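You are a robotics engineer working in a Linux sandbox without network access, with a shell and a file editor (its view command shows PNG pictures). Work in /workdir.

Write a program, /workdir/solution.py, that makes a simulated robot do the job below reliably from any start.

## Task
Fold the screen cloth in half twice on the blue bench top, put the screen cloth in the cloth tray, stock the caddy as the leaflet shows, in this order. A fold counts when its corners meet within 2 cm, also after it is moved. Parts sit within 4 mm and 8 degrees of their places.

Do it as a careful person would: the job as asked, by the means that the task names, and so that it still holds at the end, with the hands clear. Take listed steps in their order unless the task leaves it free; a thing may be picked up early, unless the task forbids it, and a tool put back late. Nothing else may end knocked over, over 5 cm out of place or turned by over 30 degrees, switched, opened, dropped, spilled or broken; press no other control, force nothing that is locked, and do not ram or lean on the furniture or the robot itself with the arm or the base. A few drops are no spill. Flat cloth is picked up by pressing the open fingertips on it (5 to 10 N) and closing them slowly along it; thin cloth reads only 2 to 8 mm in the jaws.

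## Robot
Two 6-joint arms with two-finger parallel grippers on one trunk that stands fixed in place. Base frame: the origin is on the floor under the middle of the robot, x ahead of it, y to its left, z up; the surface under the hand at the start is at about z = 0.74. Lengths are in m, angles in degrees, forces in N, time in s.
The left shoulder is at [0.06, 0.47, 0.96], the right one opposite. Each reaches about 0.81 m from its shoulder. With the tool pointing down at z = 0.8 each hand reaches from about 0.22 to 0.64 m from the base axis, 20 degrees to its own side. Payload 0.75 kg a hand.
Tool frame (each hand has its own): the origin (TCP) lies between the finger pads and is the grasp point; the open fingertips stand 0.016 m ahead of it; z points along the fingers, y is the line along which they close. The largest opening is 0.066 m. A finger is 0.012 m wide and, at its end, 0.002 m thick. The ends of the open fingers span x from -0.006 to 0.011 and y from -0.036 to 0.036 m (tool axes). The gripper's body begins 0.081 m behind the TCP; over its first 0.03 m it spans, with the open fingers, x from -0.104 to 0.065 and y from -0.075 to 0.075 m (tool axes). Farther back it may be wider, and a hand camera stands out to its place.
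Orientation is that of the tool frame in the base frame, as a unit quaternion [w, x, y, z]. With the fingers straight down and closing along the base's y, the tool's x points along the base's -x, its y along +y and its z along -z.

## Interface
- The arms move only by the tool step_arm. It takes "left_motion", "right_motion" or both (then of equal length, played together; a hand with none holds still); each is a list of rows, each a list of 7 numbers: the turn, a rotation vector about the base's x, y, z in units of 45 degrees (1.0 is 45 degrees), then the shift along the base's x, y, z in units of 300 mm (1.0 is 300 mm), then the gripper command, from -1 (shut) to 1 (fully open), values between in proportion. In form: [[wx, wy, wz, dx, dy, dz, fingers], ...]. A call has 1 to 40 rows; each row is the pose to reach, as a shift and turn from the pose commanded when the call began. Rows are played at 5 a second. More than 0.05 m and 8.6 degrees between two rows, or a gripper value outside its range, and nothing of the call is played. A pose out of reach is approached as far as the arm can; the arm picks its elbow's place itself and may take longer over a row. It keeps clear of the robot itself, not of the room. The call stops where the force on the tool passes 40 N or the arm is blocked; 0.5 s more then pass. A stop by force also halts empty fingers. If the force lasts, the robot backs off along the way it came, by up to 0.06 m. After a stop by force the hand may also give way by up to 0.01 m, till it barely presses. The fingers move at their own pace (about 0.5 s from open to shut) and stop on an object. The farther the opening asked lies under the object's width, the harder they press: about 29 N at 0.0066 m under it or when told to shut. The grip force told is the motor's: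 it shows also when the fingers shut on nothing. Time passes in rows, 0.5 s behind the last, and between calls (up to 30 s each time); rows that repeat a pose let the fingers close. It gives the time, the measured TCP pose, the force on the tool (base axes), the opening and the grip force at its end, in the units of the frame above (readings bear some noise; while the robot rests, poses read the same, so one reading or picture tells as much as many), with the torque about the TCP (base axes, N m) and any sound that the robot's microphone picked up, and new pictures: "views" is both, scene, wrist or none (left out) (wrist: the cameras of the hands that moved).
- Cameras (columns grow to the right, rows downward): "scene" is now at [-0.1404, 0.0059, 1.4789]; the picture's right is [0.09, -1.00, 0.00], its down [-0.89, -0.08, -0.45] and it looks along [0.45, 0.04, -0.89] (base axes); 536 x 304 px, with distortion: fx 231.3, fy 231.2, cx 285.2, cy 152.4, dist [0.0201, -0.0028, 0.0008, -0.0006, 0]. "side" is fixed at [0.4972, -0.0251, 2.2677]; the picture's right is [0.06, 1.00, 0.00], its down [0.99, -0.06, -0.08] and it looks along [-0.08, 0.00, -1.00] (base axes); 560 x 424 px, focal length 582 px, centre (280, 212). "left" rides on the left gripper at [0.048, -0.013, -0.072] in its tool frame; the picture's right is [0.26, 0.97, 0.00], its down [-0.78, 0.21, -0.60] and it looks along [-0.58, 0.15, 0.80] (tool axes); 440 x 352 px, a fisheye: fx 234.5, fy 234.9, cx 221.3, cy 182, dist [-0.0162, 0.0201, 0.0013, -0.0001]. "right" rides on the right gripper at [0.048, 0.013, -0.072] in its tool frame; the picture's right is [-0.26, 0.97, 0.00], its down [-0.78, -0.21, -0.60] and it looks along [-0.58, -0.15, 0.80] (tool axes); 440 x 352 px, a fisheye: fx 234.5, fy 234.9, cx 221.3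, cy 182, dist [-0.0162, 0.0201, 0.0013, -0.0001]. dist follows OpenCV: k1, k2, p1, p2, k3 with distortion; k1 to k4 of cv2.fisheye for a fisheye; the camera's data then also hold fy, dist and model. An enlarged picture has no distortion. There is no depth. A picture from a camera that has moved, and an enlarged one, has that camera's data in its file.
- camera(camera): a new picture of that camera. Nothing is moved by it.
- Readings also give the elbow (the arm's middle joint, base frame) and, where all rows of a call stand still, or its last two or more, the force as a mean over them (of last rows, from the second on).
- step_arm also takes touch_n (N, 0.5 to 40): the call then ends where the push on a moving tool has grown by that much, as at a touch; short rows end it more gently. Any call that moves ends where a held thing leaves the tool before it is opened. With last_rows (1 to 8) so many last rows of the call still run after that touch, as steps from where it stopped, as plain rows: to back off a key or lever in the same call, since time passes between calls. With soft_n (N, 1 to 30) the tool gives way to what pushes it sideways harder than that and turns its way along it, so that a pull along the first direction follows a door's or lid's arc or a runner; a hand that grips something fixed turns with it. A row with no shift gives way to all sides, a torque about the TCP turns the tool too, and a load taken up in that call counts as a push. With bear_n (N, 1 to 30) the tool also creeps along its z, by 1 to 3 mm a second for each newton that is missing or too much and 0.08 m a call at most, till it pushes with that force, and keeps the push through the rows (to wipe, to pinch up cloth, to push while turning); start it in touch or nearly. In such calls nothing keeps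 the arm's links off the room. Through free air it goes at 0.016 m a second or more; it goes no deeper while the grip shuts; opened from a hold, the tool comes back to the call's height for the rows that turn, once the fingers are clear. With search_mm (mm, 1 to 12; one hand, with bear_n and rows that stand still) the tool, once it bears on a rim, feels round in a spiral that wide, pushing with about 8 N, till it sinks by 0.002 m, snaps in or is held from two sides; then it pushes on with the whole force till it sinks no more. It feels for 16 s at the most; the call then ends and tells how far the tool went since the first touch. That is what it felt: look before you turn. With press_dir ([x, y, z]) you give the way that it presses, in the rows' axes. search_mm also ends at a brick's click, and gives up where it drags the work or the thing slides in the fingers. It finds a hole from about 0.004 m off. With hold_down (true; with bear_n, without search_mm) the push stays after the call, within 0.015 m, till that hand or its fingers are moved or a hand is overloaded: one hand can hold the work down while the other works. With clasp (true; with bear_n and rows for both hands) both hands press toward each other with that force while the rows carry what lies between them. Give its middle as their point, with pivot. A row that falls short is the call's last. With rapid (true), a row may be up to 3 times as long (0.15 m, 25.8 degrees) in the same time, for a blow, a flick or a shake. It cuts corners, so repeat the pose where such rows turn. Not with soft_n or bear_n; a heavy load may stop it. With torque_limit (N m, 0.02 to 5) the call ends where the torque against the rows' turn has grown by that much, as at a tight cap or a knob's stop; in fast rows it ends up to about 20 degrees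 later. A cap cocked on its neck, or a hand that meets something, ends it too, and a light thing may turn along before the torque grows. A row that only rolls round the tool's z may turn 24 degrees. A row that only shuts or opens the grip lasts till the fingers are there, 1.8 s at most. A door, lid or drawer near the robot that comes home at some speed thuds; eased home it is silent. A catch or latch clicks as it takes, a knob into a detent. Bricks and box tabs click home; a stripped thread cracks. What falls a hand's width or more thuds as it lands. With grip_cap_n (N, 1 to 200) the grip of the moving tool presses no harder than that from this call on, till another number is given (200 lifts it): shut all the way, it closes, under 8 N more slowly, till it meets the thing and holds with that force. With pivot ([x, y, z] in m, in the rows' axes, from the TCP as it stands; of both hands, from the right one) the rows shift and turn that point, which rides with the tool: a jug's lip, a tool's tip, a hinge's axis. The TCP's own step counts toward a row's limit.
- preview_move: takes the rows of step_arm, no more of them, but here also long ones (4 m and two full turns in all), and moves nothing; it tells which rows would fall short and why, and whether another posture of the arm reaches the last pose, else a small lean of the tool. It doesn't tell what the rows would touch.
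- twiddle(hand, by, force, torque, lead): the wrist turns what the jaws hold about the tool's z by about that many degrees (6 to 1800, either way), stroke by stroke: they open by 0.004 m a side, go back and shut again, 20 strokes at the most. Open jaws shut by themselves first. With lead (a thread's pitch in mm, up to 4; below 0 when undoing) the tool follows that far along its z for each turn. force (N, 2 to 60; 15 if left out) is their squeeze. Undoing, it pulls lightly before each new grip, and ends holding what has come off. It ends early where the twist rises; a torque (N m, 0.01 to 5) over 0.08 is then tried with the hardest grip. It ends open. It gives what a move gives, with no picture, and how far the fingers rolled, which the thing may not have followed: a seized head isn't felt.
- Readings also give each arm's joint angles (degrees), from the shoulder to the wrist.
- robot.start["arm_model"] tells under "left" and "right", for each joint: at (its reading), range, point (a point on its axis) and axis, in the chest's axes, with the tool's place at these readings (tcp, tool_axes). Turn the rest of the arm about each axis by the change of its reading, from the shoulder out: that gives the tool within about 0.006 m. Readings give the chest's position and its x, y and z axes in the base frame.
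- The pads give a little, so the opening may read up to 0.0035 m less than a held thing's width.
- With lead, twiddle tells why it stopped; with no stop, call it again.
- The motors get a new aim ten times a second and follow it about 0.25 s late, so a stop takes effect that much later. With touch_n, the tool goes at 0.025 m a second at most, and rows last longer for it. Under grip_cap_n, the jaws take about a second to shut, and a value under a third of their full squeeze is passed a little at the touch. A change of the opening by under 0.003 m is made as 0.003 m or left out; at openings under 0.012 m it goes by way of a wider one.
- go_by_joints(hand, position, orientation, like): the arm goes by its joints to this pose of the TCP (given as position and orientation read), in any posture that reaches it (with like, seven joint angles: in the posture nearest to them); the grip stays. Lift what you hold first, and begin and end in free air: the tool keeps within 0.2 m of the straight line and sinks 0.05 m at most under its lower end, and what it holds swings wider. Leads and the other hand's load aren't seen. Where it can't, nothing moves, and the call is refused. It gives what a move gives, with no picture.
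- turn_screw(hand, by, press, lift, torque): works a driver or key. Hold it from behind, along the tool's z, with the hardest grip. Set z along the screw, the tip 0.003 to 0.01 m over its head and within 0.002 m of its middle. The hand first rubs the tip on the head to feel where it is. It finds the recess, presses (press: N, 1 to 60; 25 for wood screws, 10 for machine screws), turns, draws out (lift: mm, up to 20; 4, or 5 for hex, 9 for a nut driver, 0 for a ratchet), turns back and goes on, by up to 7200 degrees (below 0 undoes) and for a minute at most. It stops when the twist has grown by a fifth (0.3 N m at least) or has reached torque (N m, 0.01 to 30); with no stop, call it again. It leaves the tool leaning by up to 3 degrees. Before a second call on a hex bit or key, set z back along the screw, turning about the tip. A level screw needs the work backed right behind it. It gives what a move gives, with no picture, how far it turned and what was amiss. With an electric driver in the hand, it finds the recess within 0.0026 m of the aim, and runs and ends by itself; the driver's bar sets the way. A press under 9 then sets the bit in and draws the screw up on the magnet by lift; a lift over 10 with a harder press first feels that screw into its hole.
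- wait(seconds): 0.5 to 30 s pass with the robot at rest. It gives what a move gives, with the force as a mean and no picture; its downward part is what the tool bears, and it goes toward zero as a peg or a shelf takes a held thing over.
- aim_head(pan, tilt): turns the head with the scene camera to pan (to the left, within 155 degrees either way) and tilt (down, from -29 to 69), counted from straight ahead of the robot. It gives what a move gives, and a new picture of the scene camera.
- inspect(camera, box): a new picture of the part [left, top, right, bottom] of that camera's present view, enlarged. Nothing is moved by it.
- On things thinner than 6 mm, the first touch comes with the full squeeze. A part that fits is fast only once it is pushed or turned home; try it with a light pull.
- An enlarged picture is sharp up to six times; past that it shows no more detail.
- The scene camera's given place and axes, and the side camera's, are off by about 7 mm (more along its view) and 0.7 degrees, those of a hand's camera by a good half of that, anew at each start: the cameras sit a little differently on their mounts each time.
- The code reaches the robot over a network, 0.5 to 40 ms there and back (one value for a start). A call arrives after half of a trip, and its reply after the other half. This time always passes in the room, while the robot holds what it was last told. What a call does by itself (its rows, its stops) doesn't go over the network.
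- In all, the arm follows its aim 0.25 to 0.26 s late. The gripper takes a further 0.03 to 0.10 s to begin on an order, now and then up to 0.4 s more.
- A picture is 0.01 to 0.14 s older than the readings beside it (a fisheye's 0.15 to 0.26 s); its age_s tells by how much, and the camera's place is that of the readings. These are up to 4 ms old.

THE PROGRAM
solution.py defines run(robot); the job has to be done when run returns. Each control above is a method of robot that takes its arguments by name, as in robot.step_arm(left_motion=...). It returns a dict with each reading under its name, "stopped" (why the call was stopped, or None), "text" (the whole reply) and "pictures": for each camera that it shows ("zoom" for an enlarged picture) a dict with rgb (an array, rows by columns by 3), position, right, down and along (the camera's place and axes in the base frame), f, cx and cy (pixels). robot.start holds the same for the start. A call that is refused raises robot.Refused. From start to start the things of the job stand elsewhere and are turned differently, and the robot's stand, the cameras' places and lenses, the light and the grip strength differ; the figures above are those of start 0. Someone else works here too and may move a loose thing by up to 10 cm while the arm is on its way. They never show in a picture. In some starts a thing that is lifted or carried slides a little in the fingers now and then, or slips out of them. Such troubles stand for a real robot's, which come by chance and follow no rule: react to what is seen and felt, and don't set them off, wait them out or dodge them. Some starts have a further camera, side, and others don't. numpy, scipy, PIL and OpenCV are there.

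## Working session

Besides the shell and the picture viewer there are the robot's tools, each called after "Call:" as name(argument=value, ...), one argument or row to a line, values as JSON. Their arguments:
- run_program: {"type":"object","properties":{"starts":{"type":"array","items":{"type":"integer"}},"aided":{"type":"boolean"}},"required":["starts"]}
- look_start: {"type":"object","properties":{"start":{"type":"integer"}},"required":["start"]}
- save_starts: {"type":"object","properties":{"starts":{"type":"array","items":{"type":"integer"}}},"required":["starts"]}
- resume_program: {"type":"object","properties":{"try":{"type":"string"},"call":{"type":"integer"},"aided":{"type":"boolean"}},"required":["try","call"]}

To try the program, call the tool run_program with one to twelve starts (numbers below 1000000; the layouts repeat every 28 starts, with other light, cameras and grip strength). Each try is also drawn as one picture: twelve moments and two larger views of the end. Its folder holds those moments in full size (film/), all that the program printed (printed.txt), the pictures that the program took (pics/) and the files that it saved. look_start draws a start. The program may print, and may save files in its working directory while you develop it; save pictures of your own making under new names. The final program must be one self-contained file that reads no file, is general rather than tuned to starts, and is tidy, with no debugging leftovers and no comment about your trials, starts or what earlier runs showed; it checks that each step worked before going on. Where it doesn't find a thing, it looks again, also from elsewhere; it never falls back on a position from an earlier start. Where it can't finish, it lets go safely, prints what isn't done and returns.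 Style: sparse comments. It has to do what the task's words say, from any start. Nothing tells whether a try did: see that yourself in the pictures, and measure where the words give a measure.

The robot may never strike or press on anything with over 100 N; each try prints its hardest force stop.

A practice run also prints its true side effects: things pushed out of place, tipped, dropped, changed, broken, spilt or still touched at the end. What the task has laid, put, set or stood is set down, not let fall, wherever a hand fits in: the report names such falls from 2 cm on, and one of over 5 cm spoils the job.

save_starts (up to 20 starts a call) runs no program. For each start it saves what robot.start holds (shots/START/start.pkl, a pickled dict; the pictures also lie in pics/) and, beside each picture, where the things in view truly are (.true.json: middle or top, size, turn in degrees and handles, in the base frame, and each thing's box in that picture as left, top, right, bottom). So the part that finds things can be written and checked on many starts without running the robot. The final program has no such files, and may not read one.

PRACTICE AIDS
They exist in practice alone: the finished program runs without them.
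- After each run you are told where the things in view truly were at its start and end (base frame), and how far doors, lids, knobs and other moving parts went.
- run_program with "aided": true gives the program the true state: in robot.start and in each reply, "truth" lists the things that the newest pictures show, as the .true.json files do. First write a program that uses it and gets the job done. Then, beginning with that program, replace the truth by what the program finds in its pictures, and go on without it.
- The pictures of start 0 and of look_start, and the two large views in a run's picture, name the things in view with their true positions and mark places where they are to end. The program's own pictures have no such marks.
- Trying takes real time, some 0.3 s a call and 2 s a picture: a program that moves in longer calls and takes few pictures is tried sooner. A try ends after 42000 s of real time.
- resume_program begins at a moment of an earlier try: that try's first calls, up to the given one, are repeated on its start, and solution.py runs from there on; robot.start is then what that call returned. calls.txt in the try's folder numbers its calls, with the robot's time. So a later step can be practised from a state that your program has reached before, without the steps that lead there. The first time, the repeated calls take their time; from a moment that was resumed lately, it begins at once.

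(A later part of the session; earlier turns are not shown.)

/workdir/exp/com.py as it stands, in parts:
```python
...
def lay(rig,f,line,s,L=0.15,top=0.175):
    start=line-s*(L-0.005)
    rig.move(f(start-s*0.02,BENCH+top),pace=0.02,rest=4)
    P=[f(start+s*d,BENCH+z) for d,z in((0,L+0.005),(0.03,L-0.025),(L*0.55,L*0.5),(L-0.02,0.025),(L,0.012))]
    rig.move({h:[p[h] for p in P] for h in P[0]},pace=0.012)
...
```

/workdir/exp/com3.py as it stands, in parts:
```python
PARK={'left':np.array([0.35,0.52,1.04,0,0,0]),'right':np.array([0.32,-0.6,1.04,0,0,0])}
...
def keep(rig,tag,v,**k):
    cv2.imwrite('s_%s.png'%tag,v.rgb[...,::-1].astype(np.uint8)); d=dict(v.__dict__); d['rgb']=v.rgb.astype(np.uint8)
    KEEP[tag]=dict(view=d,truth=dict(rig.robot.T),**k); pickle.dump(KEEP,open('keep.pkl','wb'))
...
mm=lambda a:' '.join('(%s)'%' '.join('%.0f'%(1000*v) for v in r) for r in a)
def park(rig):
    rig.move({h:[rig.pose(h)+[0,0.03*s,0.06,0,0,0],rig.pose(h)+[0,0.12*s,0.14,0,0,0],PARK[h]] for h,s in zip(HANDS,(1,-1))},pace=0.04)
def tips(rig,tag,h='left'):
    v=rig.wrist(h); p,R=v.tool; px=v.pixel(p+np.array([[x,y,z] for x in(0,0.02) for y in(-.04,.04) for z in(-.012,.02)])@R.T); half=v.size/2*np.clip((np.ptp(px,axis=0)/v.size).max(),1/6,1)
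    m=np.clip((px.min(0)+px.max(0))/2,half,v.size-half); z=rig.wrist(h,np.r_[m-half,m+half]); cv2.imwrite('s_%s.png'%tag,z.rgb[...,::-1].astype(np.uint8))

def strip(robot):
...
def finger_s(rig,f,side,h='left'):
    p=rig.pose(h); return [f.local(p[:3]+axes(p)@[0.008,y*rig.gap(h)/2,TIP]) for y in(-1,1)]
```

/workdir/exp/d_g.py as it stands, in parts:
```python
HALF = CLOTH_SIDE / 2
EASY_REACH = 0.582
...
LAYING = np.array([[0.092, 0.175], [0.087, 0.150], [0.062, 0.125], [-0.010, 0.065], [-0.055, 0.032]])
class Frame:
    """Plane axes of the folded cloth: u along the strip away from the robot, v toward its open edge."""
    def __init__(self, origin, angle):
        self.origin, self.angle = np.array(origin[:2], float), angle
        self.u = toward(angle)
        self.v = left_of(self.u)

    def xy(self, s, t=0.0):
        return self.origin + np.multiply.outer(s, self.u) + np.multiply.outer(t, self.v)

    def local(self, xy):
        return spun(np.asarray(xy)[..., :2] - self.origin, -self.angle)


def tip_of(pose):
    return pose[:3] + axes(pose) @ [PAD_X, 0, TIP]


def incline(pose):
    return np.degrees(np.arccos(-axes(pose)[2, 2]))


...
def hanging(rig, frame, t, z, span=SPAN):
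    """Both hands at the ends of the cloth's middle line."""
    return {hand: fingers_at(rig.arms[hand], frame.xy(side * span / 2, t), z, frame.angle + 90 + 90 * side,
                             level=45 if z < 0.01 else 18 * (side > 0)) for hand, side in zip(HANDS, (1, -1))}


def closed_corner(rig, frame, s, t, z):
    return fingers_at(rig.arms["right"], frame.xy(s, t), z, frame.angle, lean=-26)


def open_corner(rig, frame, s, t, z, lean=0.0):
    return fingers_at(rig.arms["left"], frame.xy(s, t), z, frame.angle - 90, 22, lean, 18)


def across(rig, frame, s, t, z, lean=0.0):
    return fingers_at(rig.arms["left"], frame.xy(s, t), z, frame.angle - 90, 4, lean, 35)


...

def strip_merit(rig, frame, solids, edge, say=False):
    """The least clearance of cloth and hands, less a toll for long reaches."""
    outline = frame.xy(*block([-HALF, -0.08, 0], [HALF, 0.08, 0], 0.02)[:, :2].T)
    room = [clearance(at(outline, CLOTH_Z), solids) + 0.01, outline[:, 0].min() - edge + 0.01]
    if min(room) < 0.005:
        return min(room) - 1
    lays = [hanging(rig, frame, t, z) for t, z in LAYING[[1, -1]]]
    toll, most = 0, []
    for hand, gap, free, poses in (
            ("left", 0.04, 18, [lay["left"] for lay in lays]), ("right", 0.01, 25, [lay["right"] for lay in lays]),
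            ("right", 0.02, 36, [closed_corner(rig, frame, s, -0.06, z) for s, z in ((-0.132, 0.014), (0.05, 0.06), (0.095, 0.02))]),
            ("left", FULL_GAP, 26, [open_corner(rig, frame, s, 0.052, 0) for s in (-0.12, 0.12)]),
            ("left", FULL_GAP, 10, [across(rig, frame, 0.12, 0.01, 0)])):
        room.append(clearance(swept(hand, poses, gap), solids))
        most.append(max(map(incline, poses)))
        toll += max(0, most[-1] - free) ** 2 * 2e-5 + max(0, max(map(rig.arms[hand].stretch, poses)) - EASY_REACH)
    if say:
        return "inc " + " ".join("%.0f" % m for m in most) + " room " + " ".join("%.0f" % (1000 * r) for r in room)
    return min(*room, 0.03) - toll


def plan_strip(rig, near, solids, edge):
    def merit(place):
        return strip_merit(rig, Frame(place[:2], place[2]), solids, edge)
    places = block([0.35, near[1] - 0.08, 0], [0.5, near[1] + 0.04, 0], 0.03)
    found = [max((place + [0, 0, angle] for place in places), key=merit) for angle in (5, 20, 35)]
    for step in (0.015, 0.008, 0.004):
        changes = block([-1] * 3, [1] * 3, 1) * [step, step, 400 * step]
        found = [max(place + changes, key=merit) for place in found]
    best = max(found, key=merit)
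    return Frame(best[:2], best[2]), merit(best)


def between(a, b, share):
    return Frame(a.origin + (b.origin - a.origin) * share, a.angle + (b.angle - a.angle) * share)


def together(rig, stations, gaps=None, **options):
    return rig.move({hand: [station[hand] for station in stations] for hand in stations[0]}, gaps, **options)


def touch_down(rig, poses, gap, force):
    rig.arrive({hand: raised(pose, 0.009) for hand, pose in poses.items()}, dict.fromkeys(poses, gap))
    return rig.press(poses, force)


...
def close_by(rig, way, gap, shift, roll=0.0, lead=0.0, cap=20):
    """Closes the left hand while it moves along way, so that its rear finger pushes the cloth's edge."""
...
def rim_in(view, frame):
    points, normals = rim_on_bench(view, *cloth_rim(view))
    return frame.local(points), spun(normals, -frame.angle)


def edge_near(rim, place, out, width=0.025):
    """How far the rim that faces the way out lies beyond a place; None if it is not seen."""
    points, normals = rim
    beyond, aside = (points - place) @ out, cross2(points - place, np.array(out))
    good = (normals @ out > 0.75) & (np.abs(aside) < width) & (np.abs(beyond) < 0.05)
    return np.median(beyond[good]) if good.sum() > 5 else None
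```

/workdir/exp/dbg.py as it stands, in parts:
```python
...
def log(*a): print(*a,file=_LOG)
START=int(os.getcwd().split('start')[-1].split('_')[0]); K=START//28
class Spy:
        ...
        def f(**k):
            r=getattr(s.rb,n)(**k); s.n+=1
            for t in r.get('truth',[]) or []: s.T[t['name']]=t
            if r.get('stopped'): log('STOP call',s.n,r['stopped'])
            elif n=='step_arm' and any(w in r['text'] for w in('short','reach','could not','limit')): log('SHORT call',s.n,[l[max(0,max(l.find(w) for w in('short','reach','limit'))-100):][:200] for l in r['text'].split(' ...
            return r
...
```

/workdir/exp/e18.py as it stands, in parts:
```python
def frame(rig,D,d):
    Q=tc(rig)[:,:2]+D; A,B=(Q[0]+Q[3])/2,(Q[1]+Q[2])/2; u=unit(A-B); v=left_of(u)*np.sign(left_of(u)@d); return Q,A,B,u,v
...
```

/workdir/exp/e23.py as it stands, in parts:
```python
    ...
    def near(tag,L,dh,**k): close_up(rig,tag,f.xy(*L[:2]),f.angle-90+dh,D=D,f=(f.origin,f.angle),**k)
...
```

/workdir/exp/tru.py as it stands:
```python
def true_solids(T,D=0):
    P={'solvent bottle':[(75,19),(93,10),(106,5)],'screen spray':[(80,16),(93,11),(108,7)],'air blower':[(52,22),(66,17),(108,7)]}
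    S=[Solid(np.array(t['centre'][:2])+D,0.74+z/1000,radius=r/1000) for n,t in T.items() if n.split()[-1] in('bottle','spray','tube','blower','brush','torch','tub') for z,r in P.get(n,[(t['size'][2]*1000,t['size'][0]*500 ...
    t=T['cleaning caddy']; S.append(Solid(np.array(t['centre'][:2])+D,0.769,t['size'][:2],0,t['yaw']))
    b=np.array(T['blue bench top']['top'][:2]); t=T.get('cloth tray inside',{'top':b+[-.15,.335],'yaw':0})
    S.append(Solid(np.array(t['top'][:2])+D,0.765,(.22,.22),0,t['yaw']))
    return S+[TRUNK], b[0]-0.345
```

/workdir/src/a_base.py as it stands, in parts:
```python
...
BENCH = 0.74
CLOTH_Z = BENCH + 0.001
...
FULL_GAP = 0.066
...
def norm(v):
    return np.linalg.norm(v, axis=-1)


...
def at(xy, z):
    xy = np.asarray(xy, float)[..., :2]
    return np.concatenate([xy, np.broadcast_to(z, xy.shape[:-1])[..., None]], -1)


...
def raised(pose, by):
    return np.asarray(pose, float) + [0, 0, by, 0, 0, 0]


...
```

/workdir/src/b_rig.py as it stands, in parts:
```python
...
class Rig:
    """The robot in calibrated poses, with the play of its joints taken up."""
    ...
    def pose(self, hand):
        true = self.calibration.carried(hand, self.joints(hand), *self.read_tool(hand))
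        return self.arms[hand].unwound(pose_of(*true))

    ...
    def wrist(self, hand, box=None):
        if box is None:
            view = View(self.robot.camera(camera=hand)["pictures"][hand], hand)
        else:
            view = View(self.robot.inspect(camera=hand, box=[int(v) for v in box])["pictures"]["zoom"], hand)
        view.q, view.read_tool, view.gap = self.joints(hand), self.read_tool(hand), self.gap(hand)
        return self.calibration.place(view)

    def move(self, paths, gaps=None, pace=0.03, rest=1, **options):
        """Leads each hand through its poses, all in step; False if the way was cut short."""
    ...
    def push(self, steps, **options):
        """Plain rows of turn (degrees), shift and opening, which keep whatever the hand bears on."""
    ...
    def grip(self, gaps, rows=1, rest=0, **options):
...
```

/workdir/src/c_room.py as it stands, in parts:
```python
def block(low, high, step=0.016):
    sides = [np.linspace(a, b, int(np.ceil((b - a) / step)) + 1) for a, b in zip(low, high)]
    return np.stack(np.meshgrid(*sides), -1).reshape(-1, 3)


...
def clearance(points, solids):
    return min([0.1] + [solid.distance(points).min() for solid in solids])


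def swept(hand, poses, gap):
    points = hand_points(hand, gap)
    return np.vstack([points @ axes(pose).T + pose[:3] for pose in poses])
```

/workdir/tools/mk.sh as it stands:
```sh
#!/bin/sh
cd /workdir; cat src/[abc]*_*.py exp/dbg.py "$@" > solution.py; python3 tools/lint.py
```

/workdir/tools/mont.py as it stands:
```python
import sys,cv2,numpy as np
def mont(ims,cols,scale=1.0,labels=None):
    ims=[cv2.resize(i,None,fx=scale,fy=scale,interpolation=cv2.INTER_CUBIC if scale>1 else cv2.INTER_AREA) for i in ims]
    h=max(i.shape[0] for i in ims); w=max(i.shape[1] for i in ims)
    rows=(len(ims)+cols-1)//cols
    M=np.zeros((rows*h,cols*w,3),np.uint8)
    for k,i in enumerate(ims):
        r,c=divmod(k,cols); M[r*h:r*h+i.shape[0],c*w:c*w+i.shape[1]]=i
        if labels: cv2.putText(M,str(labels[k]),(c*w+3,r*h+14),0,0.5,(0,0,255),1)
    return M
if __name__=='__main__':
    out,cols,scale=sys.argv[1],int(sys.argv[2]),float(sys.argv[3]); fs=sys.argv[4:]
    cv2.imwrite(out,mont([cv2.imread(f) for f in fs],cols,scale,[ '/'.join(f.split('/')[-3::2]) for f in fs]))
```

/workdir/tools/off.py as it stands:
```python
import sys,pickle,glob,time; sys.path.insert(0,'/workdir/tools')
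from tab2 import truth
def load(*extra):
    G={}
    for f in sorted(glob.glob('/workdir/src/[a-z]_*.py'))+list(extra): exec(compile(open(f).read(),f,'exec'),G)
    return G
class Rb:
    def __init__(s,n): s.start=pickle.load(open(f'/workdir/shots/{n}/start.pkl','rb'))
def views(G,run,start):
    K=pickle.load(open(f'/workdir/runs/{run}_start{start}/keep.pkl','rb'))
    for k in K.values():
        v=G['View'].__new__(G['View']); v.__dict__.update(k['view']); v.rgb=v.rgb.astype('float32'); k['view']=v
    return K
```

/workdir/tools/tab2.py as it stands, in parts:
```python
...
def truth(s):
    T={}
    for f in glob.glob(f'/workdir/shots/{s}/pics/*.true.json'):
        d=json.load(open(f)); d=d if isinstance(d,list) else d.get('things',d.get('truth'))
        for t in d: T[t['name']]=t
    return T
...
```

View /workdir/v/m.png

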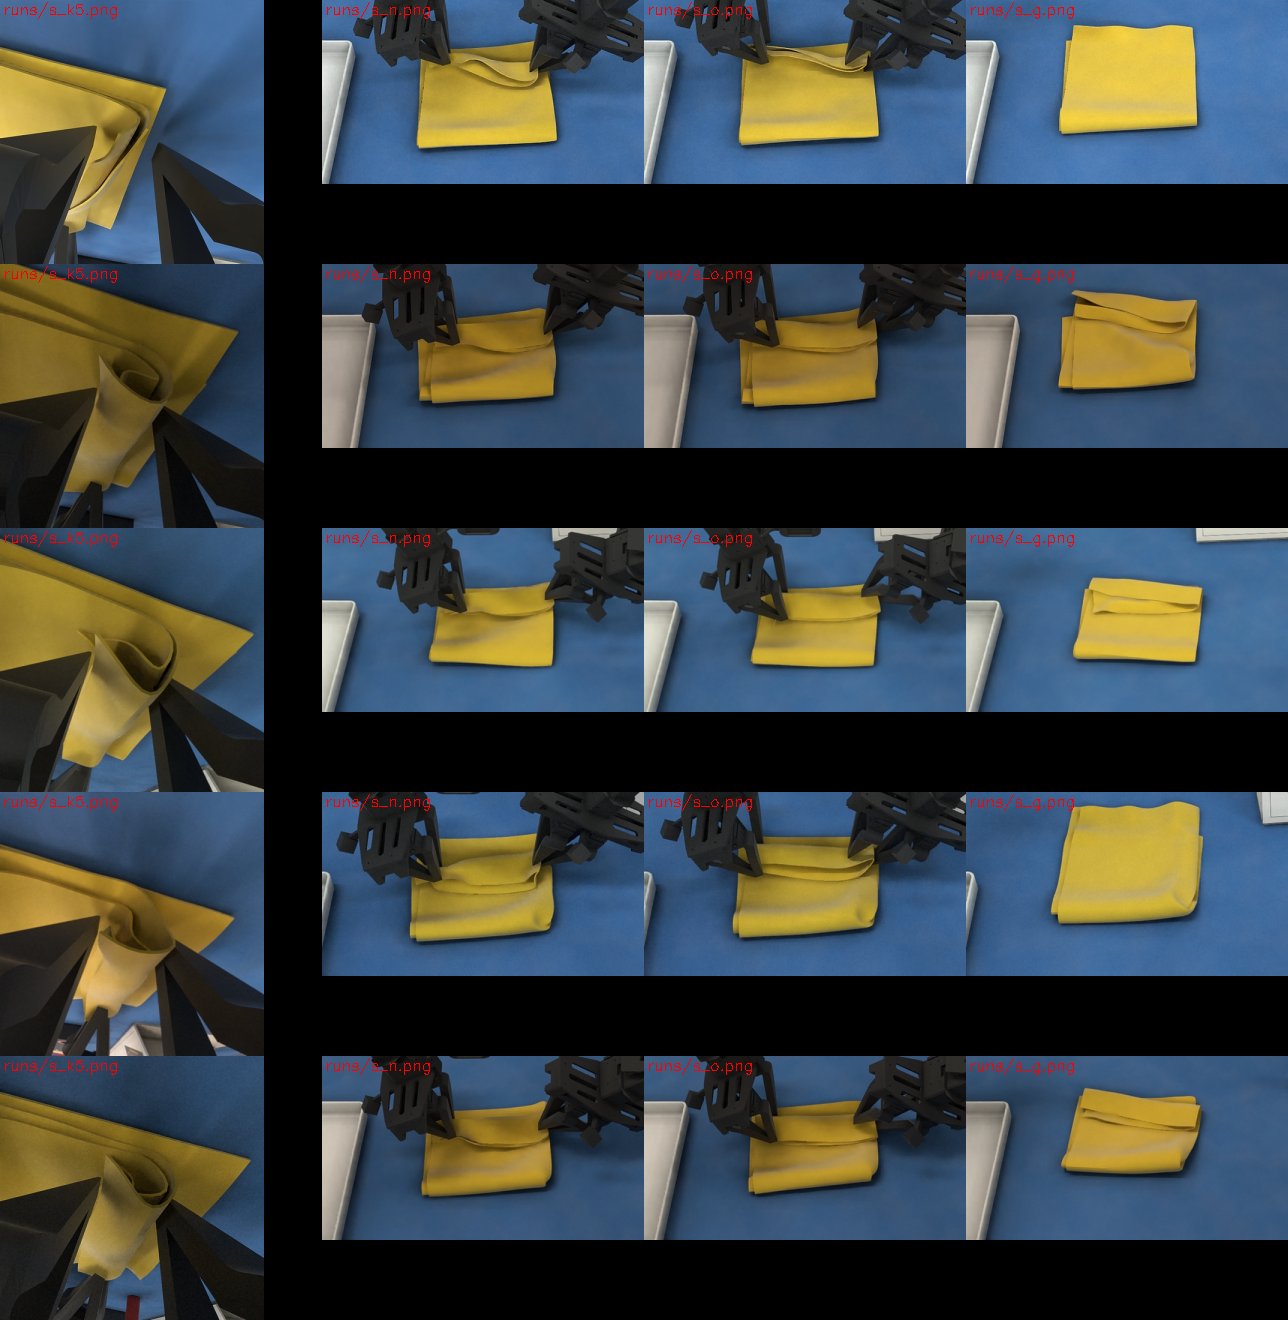

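```bash
cd /workdir; python3 tools/mont.py v/m.png 5 0.55 $(for s in 29 31 35 43; do echo runs/039_start$s/s_{k6,g,k7,k8,j}.png; done)
```

```text
(no output)
```

View /workdir/v/m.png

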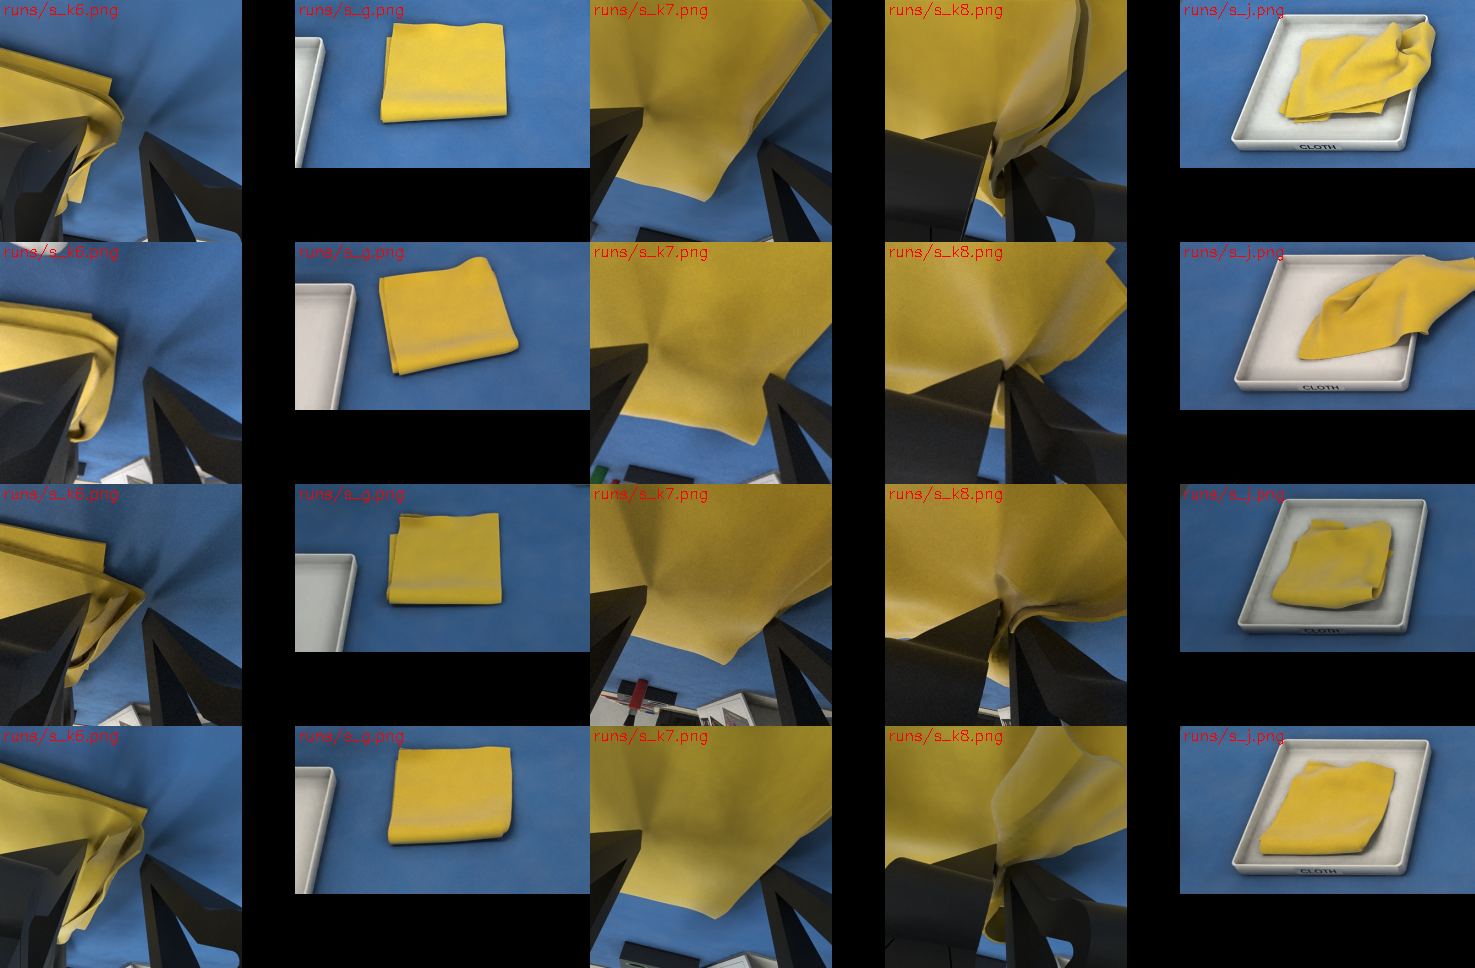

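```bash
cd /workdir && python3 - <<'E'
s=open('exp/d_g.py').read()
a=s.index("def strip_merit"); b=s.index("def plan_strip")
s=s[:a]+'''def drawn_back(frame):
    """How far the strip is drawn toward the robot before it is turned over."""
    return np.clip(frame.xy(-0.132, -0.06)[0] - 0.245, 0, 0.09)


def strip_merit(rig, frame, solids, edge, say=False):
    """The least clearance of cloth and hands, less a toll for long reaches."""
    outline = frame.xy(*block([-HALF, -0.08, 0], [HALF, 0.075, 0], 0.02)[:, :2].T)
    room = [clearance(at(outline, CLOTH_Z), solids) + 0.012, outline[:, 0].min() - edge + 0.015]
    if min(room) < 0.005:
        return min(room) - 1
    lays, back = [hanging(rig, frame, t, z) for t, z in LAYING[[1, -1]]], drawn_back(frame)
    toll, most = 0, []
    for hand, gap, free, poses in (
            ("left", 0.04, 10, [lay["left"] for lay in lays]), ("right", 0.01, 25, [lay["right"] for lay in lays]),
            ("right", 0.02, 36, [closed_corner(rig, frame, s, -0.06, z) for s, z in ((-0.132, 0.014), (0.05 - back, 0.06), (0.1 - back, 0.02))]),
            ("left", 0.044, 26, [open_corner(rig, frame, s, 0.045, 0) for s in (-0.133, 0.12 - back)]),
            ("left", FULL_GAP, 10, [across(rig, frame, 0.12 - back, 0.01, 0)])):
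        room.append(clearance(swept(hand, poses, gap), solids))
        most.append(max(map(incline, poses)))
        toll += max(0, most[-1] - free) ** 2 * 3e-5 + max(0, max(map(rig.arms[hand].stretch, poses)) - EASY_REACH)
    if say:
        return "back %.0f inc " % (1000 * back) + " ".join("%.0f" % m for m in most) + " room " + " ".join("%.0f" % (1000 * r) for r in room)
    return min(*room, 0.025) - toll


'''+s[b:]
open('exp/d_g.py','w').write(s)
E
cat > tools/pl4.py <<'E'
from off import *
import numpy as np
G=load('/workdir/exp/d_g.py','/workdir/exp/tru.py'); globals().update(G)
for n in range(int(sys.argv[1]),28,2):
    T=truth(n); rig=Rig(Rb(n)); S,edge=true_solids(T); f,m=plan_strip(rig,T['screen cloth']['centre'],S,edge)
    print('%2d e%.2f %.2f %.2f %2.0f m %3.0f'%(n,edge,*f.origin,f.angle,m*1000),strip_merit(rig,f,S,edge,True),flush=True)
E
cd tools; time (python3 pl4.py 0 > /tmp/p0 & python3 pl4.py 1 > /tmp/p1; wait); sort -n /tmp/p0 /tmp/p1
```

```text
 0 e0.24 0.44 0.12 19 m  20 back 89 inc 21 28 36 22 4 room 31 49 100 82 38 24 72
 1 e0.24 0.44 0.12 20 m  21 back 90 inc 21 28 37 22 4 room 27 50 100 86 69 26 69
 2 e0.24 0.44 0.02 46 m  18 back 90 inc 26 0 31 22 4 room 28 55 90 52 32 30 89
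 3 e0.24 0.42 0.08  5 m  18 back 54 inc 25 29 28 22 4 room 41 44 100 53 54 25 62
 4 e0.19 0.42 0.15 38 m  -5 back 90 inc 0 21 49 22 4 room 60 78 100 45 0 1 100
 5 e0.29 0.46 0.04 36 m   6 back 90 inc 30 0 34 22 4 room 19 18 86 52 22 41 77
 6 e0.24 0.43 0.15 14 m  15 back 76 inc 17 39 42 22 4 room 58 46 100 54 24 24 84
 7 e0.19 0.44 0.04 39 m  17 back 90 inc 26 0 32 22 4 room 28 103 92 87 53 27 76
 8 e0.24 0.44 0.13 13 m  18 back 75 inc 20 34 37 22 4 room 82 48 100 70 24 26 100
 9 e0.24 0.44 0.07 46 m  22 back 90 inc 20 0 39 22 4 room 27 55 96 46 33 30 88
10 e0.24 0.45 0.12 25 m  21 back 90 inc 21 25 41 22 4 room 61 53 100 62 30 28 100
11 e0.19 0.42 0.14  9 m   3 back 51 inc 15 38 39 22 4 room 40 82 53 43 9 11 96
12 e0.19 0.41 0.12  1 m  11 back 35 inc 16 41 33 22 4 room 63 85 54 37 20 20 98
13 e0.19 0.44 0.15 34 m  15 back 90 inc 11 25 53 22 4 room 73 101 100 49 24 24 100
14 e0.19 0.41 0.12 -1 m  15 back 36 inc 19 40 31 22 4 room 73 88 84 39 24 25 100
15 e0.24 0.45 0.09 31 m  20 back 90 inc 23 15 38 22 4 room 28 54 100 51 29 27 83
16 e0.24 0.42 0.11  5 m  17 back 54 inc 21 36 33 22 4 room 101 44 100 53 27 26 100
17 e0.19 0.44 0.12 26 m  21 back 90 inc 21 24 40 22 4 room 36 101 100 94 42 25 68
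18 e0.24 0.44 0.12 27 m  21 back 90 inc 20 24 43 22 4 room 51 51 100 59 25 25 100
19 e0.24 0.44 0.13 20 m  20 back 90 inc 20 31 40 22 4 room 60 50 100 74 25 26 99
20 e0.19 0.44 0.12 21 m  21 back 90 inc 21 27 38 22 4 room 42 100 100 88 45 25 71
21 e0.19 0.41 0.14  7 m   0 back 42 inc 12 42 40 22 4 room 59 78 69 39 10 9 92
22 e0.24 0.42 0.08  5 m  17 back 54 inc 26 27 27 22 4 room 48 44 100 53 54 26 66
23 e0.24 0.44 0.16 17 m  14 back 87 inc 14 41 46 22 4 room 42 50 100 70 25 26 77
24 e0.24 0.42 0.10  1 m  17 back 41 inc 23 34 28 22 4 room 95 41 95 43 29 26 100
25 e0.19 0.44 0.08 44 m  22 back 90 inc 20 2 39 22 4 room 26 103 100 64 32 28 87
26 e0.29 0.47 0.11 21 m  16 back 90 inc 27 27 40 22 4 room 30 25 100 92 30 31 79
27 e0.19 0.44 0.09 38 m  21 back 90 inc 21 9 40 22 4 room 31 103 100 90 40 26 78
real	1m1.531s
user	2m0.701s
sys	0m0.163s
```

```bash
cd /workdir && sed -i 's/("left", 0.04, 10, \[lay\["left"\] for lay in lays\]), ("right", 0.01, 25,/("left", 0.04, 6, [lay["left"] for lay in lays]), ("right", 0.01, 36,/; s/return min(\*room, 0.025) - toll/return min(*room, 0.02) - toll/' exp/d_g.py && cd tools; (python3 pl4.py 0 > /tmp/p0 & python3 pl4.py 1 > /tmp/p1; wait); sort -n /tmp/p0 /tmp/p1
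```

```text
 0 e0.24 0.41 0.12 -1 m  15 back 32 inc 18 40 31 22 4 room 69 34 100 35 30 21 76
 1 e0.24 0.41 0.13 -1 m  16 back 32 inc 15 43 34 22 4 room 59 34 100 33 30 21 70
 2 e0.24 0.43 0.03 46 m  11 back 90 inc 24 0 31 22 4 room 20 48 85 57 32 23 82
 3 e0.24 0.43 0.03 46 m  11 back 90 inc 24 0 31 22 4 room 20 48 85 63 34 23 82
 4 e0.19 0.42 0.18 26 m  -4 back 88 inc 0 37 53 22 4 room 62 82 100 64 6 6 100
 5 e0.29 0.46 0.04 36 m   0 back 90 inc 30 0 34 22 4 room 19 18 86 52 22 41 77
 6 e0.24 0.43 0.15 17 m  16 back 82 inc 14 37 44 22 4 room 46 45 100 58 22 21 81
 7 e0.19 0.43 0.03 46 m  11 back 90 inc 24 0 31 22 4 room 21 98 92 76 37 23 83
 8 e0.24 0.42 0.13  4 m  16 back 45 inc 15 42 37 22 4 room 95 38 100 44 23 21 97
 9 e0.24 0.43 0.13 13 m  15 back 70 inc 19 35 37 22 4 room 34 43 100 65 31 21 65
10 e0.24 0.43 0.14 17 m  16 back 82 inc 16 36 42 22 4 room 55 45 100 59 29 21 89
11 e0.19 0.41 0.14  3 m   9 back 37 inc 11 45 39 22 4 room 61 81 50 36 12 14 97
12 e0.19 0.41 0.13 -1 m  16 back 33 inc 15 44 34 22 4 room 67 85 57 34 23 22 99
13 e0.19 0.41 0.13 -1 m  16 back 32 inc 15 43 34 22 4 room 91 84 92 33 21 21 100
14 e0.19 0.41 0.14  1 m  15 back 38 inc 14 47 38 22 4 room 90 88 100 36 26 23 100
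15 e0.24 0.41 0.12 -1 m  16 back 32 inc 16 42 32 22 4 room 62 34 100 34 30 21 72
16 e0.24 0.43 0.15 14 m  16 back 73 inc 14 41 44 22 4 room 54 43 100 65 38 21 80
17 e0.19 0.41 0.13 -1 m  16 back 32 inc 15 44 34 22 4 room 58 84 100 34 30 21 70
18 e0.24 0.43 0.15 17 m  16 back 82 inc 15 38 43 22 4 room 51 45 100 73 31 21 85
19 e0.24 0.43 0.15 17 m  16 back 82 inc 15 37 43 22 4 room 51 45 100 73 38 21 85
20 e0.19 0.43 0.14  9 m  16 back 61 inc 16 39 39 22 4 room 38 92 100 56 63 21 60
21 e0.19 0.41 0.14  5 m   8 back 40 inc 11 43 40 22 4 room 63 80 72 37 10 12 93
22 e0.24 0.41 0.08 -3 m   9 back 26 inc 24 30 26 22 4 room 55 28 100 31 24 19 70
23 e0.24 0.41 0.13 -1 m  16 back 32 inc 14 45 35 22 4 room 91 34 100 32 30 21 100
24 e0.24 0.41 0.13 -1 m  16 back 32 inc 14 45 35 22 4 room 91 34 100 33 30 21 100
25 e0.19 0.43 0.08 46 m  15 back 90 inc 19 0 38 22 4 room 24 98 100 62 32 23 86
26 e0.29 0.46 0.13 16 m  10 back 90 inc 24 35 40 22 4 room 22 20 100 96 56 25 67
27 e0.19 0.41 0.12 -1 m  16 back 32 inc 16 42 32 22 4 room 63 84 100 34 30 21 73
```

```bash
cd /workdir && python3 - <<'E'
s=open('exp/d_g.py').read()
s=s.replace('("left", 0.04, 6, [lay','("left", 0.04, 30, [lay').replace("    toll, most = 0, []\n","    toll, most = 4e-5 * lays[-1][\"left\"][5] ** 2, [lays[-1][\"left\"][5]]\n")
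s=s.replace("for angle in (5, 20, 35)]","for angle in (0, 15)]").replace("[0.35, near[1] - 0.08, 0], [0.5, near[1] + 0.04, 0]","[0.4, near[1] - 0.06, 0], [0.49, near[1] + 0.09, 0]")
open('exp/d_g.py','w').write(s)
E
cd tools; (python3 pl4.py 0 > /tmp/p0 & python3 pl4.py 1 > /tmp/p1; wait); sort -n /tmp/p0 /tmp/p1 | cut -c1-62
```

```text
 0 e0.24 0.41 0.11  0 m  20 back 34 inc 1 19 37 31 22 4 room 7
 1 e0.24 0.41 0.11  0 m  20 back 34 inc 1 19 38 31 22 4 room 7
 2 e0.24 0.41 0.09 -5 m  20 back 25 inc 3 22 36 26 22 4 room 3
 3 e0.24 0.41 0.09 -4 m  20 back 26 inc 3 22 36 26 22 4 room 3
 4 e0.19 0.39 0.10 -6 m  -5 back 2 inc 0 16 38 26 22 4 room 36
 5 e0.29 0.45 0.10  0 m  18 back 68 inc 7 27 39 30 22 4 room 3
 6 e0.24 0.45 0.14 10 m  19 back 81 inc 2 20 40 39 22 4 room 8
 7 e0.19 0.41 0.09 -4 m  20 back 26 inc 3 22 36 26 22 4 room 3
 8 e0.24 0.43 0.12  9 m  20 back 60 inc 1 19 36 37 22 4 room 9
 9 e0.24 0.43 0.13 10 m  20 back 69 inc 1 19 38 38 22 4 room 3
10 e0.24 0.43 0.13 13 m  20 back 73 inc 1 19 34 39 22 4 room 6
11 e0.19 0.41 0.14  4 m  10 back 39 inc 0 14 42 37 22 4 room 5
12 e0.19 0.41 0.12 -2 m  18 back 32 inc 0 17 42 32 22 4 room 6
13 e0.19 0.41 0.12 -3 m  18 back 27 inc 0 15 44 31 22 4 room 8
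14 e0.19 0.41 0.11 -2 m  20 back 32 inc 1 19 39 30 22 4 room 6
15 e0.24 0.43 0.12  9 m  20 back 60 inc 1 19 36 37 22 4 room 4
16 e0.24 0.43 0.12  9 m  20 back 60 inc 1 19 36 37 22 4 room 9
17 e0.19 0.41 0.11  0 m  20 back 34 inc 1 19 37 31 22 4 room 7
18 e0.24 0.41 0.10 -3 m  20 back 27 inc 2 20 38 27 22 4 room 8
19 e0.24 0.41 0.12  0 m  20 back 34 inc 0 18 39 32 22 4 room 9
20 e0.19 0.41 0.11  0 m  20 back 34 inc 1 19 38 31 22 4 room 7
21 e0.19 0.41 0.14  4 m  10 back 43 inc 0 14 44 38 22 4 room 6
22 e0.24 0.41 0.09 -5 m  20 back 25 inc 3 22 36 26 22 4 room 3
23 e0.24 0.42 0.13  2 m  19 back 44 inc 0 18 42 35 22 4 room 9
24 e0.24 0.41 0.10 -3 m  20 back 27 inc 2 20 36 27 22 4 room 8
25 e0.19 0.41 0.11  0 m  20 back 34 inc 1 19 38 31 22 4 room 7
26 e0.29 0.46 0.13 13 m  18 back 90 inc 6 24 37 40 22 4 room 2
27 e0.19 0.43 0.13 10 m  20 back 69 inc 1 19 38 38 22 4 room 4
```

```bash
cd /workdir && cat > exp/com4.py <<'E'
U,V=np.eye(2)
def packet(robot,short=0.008,sweep=0.02):
    rig,f,look,L,S,D=strip(robot); log('T lay',*hanging(rig,f,*LAYING[-1])['left'][4:].round())
    if np.abs(np.r_[L[2]-L[3],L[1]-L[0]]).max()>0.025: return park(rig)
    gap,off,roll,shift=0.044,0.005,2.5,0.019
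    R0=f.local(tip_of(rig.pose('right'))); c=L[2:,:2].mean(0)
    rig.move({'left':[open_corner(rig,f,-0.07,0.15,0.16),open_corner(rig,f,c[0]+0.015,c[1]-0.005,0.05)]},{'left':gap},rest=3)
    v=rig.wrist('left'); keep(rig,'h1',v,D=D,f=(f.origin,f.angle)); rim=rim_in(v,f)
    side=c[1]+(edge_near(rim,c+[0.03,0],V) or 0); t0=side-0.024; end=c[0]-(edge_near(rim,[c[0],t0],-U,0.015) or 0)
    aim=end-off+gap/2
    for k in range(3):
        touch_down(rig,{'left':open_corner(rig,f,aim,t0,0.002,-roll)},gap,6); rig.grip({'left':gap},rest=1)
        v=rig.wrist('left'); rear=min(finger_s(rig,f,0),key=lambda a:a[0]); e=edge_near(rim_in(v,f),rear,-U,0.02)
        log('T land',mm([[end-rear[0],rear[1]-t0,-(e or 0),tip_of(rig.pose('left'))[2]-BENCH]]),'%.1f'%rig.pose('left')[5])
        if e is None or -0.0005<-e<0.011: break
        aim+=-e-off; rig.move({'left':raised(rig.pose('left'),0.04)},pace=0.012)
    close_by(rig,f.u,gap,shift); p1=f.local(tip_of(rig.pose('left'))); g0=rig.gap('left'); back=drawn_back(f); ds=p1[0]-R0[0]
    def both(s,z,ds=0,dt=0): return {'left':open_corner(rig,f,s+ds,t0+dt,z),'right':closed_corner(rig,f,s,R0[1]+0.004+dt,z)}
    together(rig,[both(R0[0]+0.005,0.03,ds),both(R0[0]-back+0.02,0.06,ds)],pace=0.01,rest=2); tips(rig,'k4'); L1,_=look('l',0.2,-0.05); log('T take',g0,rig.gap('left'),mm([L1[3]-L1[2]]),'drawn %.0f'%(back*1000),mm([L1[0]-L[0],L1[1]-L1[0]]))
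    keep(rig,'lr',rig.wrist('right'),D=D,f=(f.origin,f.angle))
    if norm(L1[3]-L1[2])>0.02: return park(rig)
    far=(L1[0,0]+L1[1,0])/2; dt=(L1[0,1]+L1[1,1])/2-L[2:,1].mean(); e=far-0.04-short; er=far-0.052-short; low=0.013
    together(rig,[both(far-0.22,0.08,ds,dt/3),both(far-0.16,0.088,ds,dt*2/3),both(er-0.045,0.065,e-er,dt),both(er-0.015,0.035,e-er,dt),both(er,0.016,e-er,dt)],pace=0.012,rest=2)
    L2,txt=look('n',0.11,far-0.075); log('T  held',txt,rig.gap('left'),mm([L2[0]-L1[0]]))
    P=lambda s,z,t=t0+dt:open_corner(rig,f,s,t,z); Q=lambda s,z:closed_corner(rig,f,s,R0[1]+0.004+dt,z)
    rig.move({'left':P(e+0.003,low)},pace=0.004); rig.move({'left':P(e+0.018,low),'right':Q(er+0.008,0.014)},{'left':0.03,'right':0.024},pace=0.004,grip_cap_n=200); tips(rig,'k5')
    rig.move({'left':P(e+0.018+sweep,low),'right':Q(er+0.012+sweep,0.016)},pace=0.006); z=tip_of(rig.pose('left'))[2]-BENCH; tips(rig,'k6'); inc=incline(rig.pose('right'))
    rig.move({'right':[Q(er+0.015+sweep,0.05),closed_corner(rig,f,er-0.02,R0[1]-0.04,0.12),PARK['right']],'left':[P(e+0.022+sweep,0.06),P(far,0.11,0.12),P(e+0.04,0.14,0.2)]},pace=0.02)
    f.__init__(f.xy(far-0.15),f.angle); L,txt=look('g',0.11,0.075); log('T f2 sweep %.0f z %.0f inc %.0f'%(sweep*1000,z*1000,inc),txt)
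    return rig,f,look,L,S,D
E
cat > exp/e33.py <<'E'
def run(robot):
    rng=np.random.default_rng(START+33); ch=lambda *a:a[rng.integers(len(a))]
    r=packet(robot,0.006,ch(0.008,0.025))
    if not r: return
    rig,f,look,L,S,D=r
    rig.robot.wait(seconds=10); L,txt=look('g2',0.11,0.075); log('T wait',txt)
    if np.ptp(L[:,:2],axis=0).max()>0.035: return
    tray=S[-2]; t=L[:,1].mean()-0.06; gap=0.064; how=('turn','hang')[START%2]; edge=L[:,0].max()
    rig.move({'left':across(rig,f,edge-0.025,t,0.06)},{'left':gap},rest=3); v=rig.wrist('left'); keep(rig,'h3',v,D=D,f=(f.origin,f.angle)); e=edge_near(rim_in(v,f),[edge,t],U,0.015); edge+=e or 0
    touch_down(rig,{'left':across(rig,f,edge+0.005-gap/2,t,0.003,3)},gap,5); rig.grip({'left':gap},rest=1); tips(rig,'k7')
    v=rig.wrist('left'); rear=max(finger_s(rig,f,0),key=lambda a:a[0]); e2=edge_near(rim_in(v,f),rear,U,0.02); log('T edge',mm([[e or 0,-(e2 or 0),tip_of(rig.pose('left'))[2]-BENCH]]),'%.1f'%rig.pose('left')[5])
    close_by(rig,-f.u,gap,0.032,2,0.010); gs=rig.gap('left')
    rig.push({"left": [[0, 0, 0, 0, 0, z, 0] for z in (0.004, 0.008, 0.012, 0.012)]}); tips(rig,'k8'); held=f.local(tip_of(rig.pose('left'))); g0=rig.gap('left'); a=Frame(f.xy(*held),f.angle)
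    A=lambda g,z,s=0:across(rig,g,s,0,z)
    if how=='turn':
        g=Frame(tray.centre+[-0.012,0.03],90); way=[A(a,0.04,0.01),A(between(a,g,0.3),0.075),A(g,0.075,-0.1),A(g,0.045,-0.03),A(g,0.021)]
    else:
        g=Frame(tray.centre+[0.03,0.012],0); b=Frame(g.xy(-0.095),0); way=[A(a,0.04,-0.005),A(a,0.14,-0.05),A(b,0.14),A(b,0.105),A(b,0.085,0.02),A(g,0.045,-0.03),A(g,0.021)]
    rig.move({'left':way},pace=0.012); g1=rig.gap('left'); f.__init__(tray.centre,g.angle); L,txt=look('i',0.13); log('T  down',txt); rig.grip({'left':0.03},rows=4,rest=2,grip_cap_n=200); rig.move({'left':raised(rig.pose('left'),0.1)},pace=0.015)
    rig.move({'left':PARK['left']+[0,0.15,0,0,0,0]}); L,txt=look('j',0.13); log('T tray',how,gs,g0,g1,txt,mm([L[0]]))
E
tools/mk.sh exp/d_g.py exp/tru.py exp/com3.py exp/com4.py exp/e33.py
```

```text
(no output)
```

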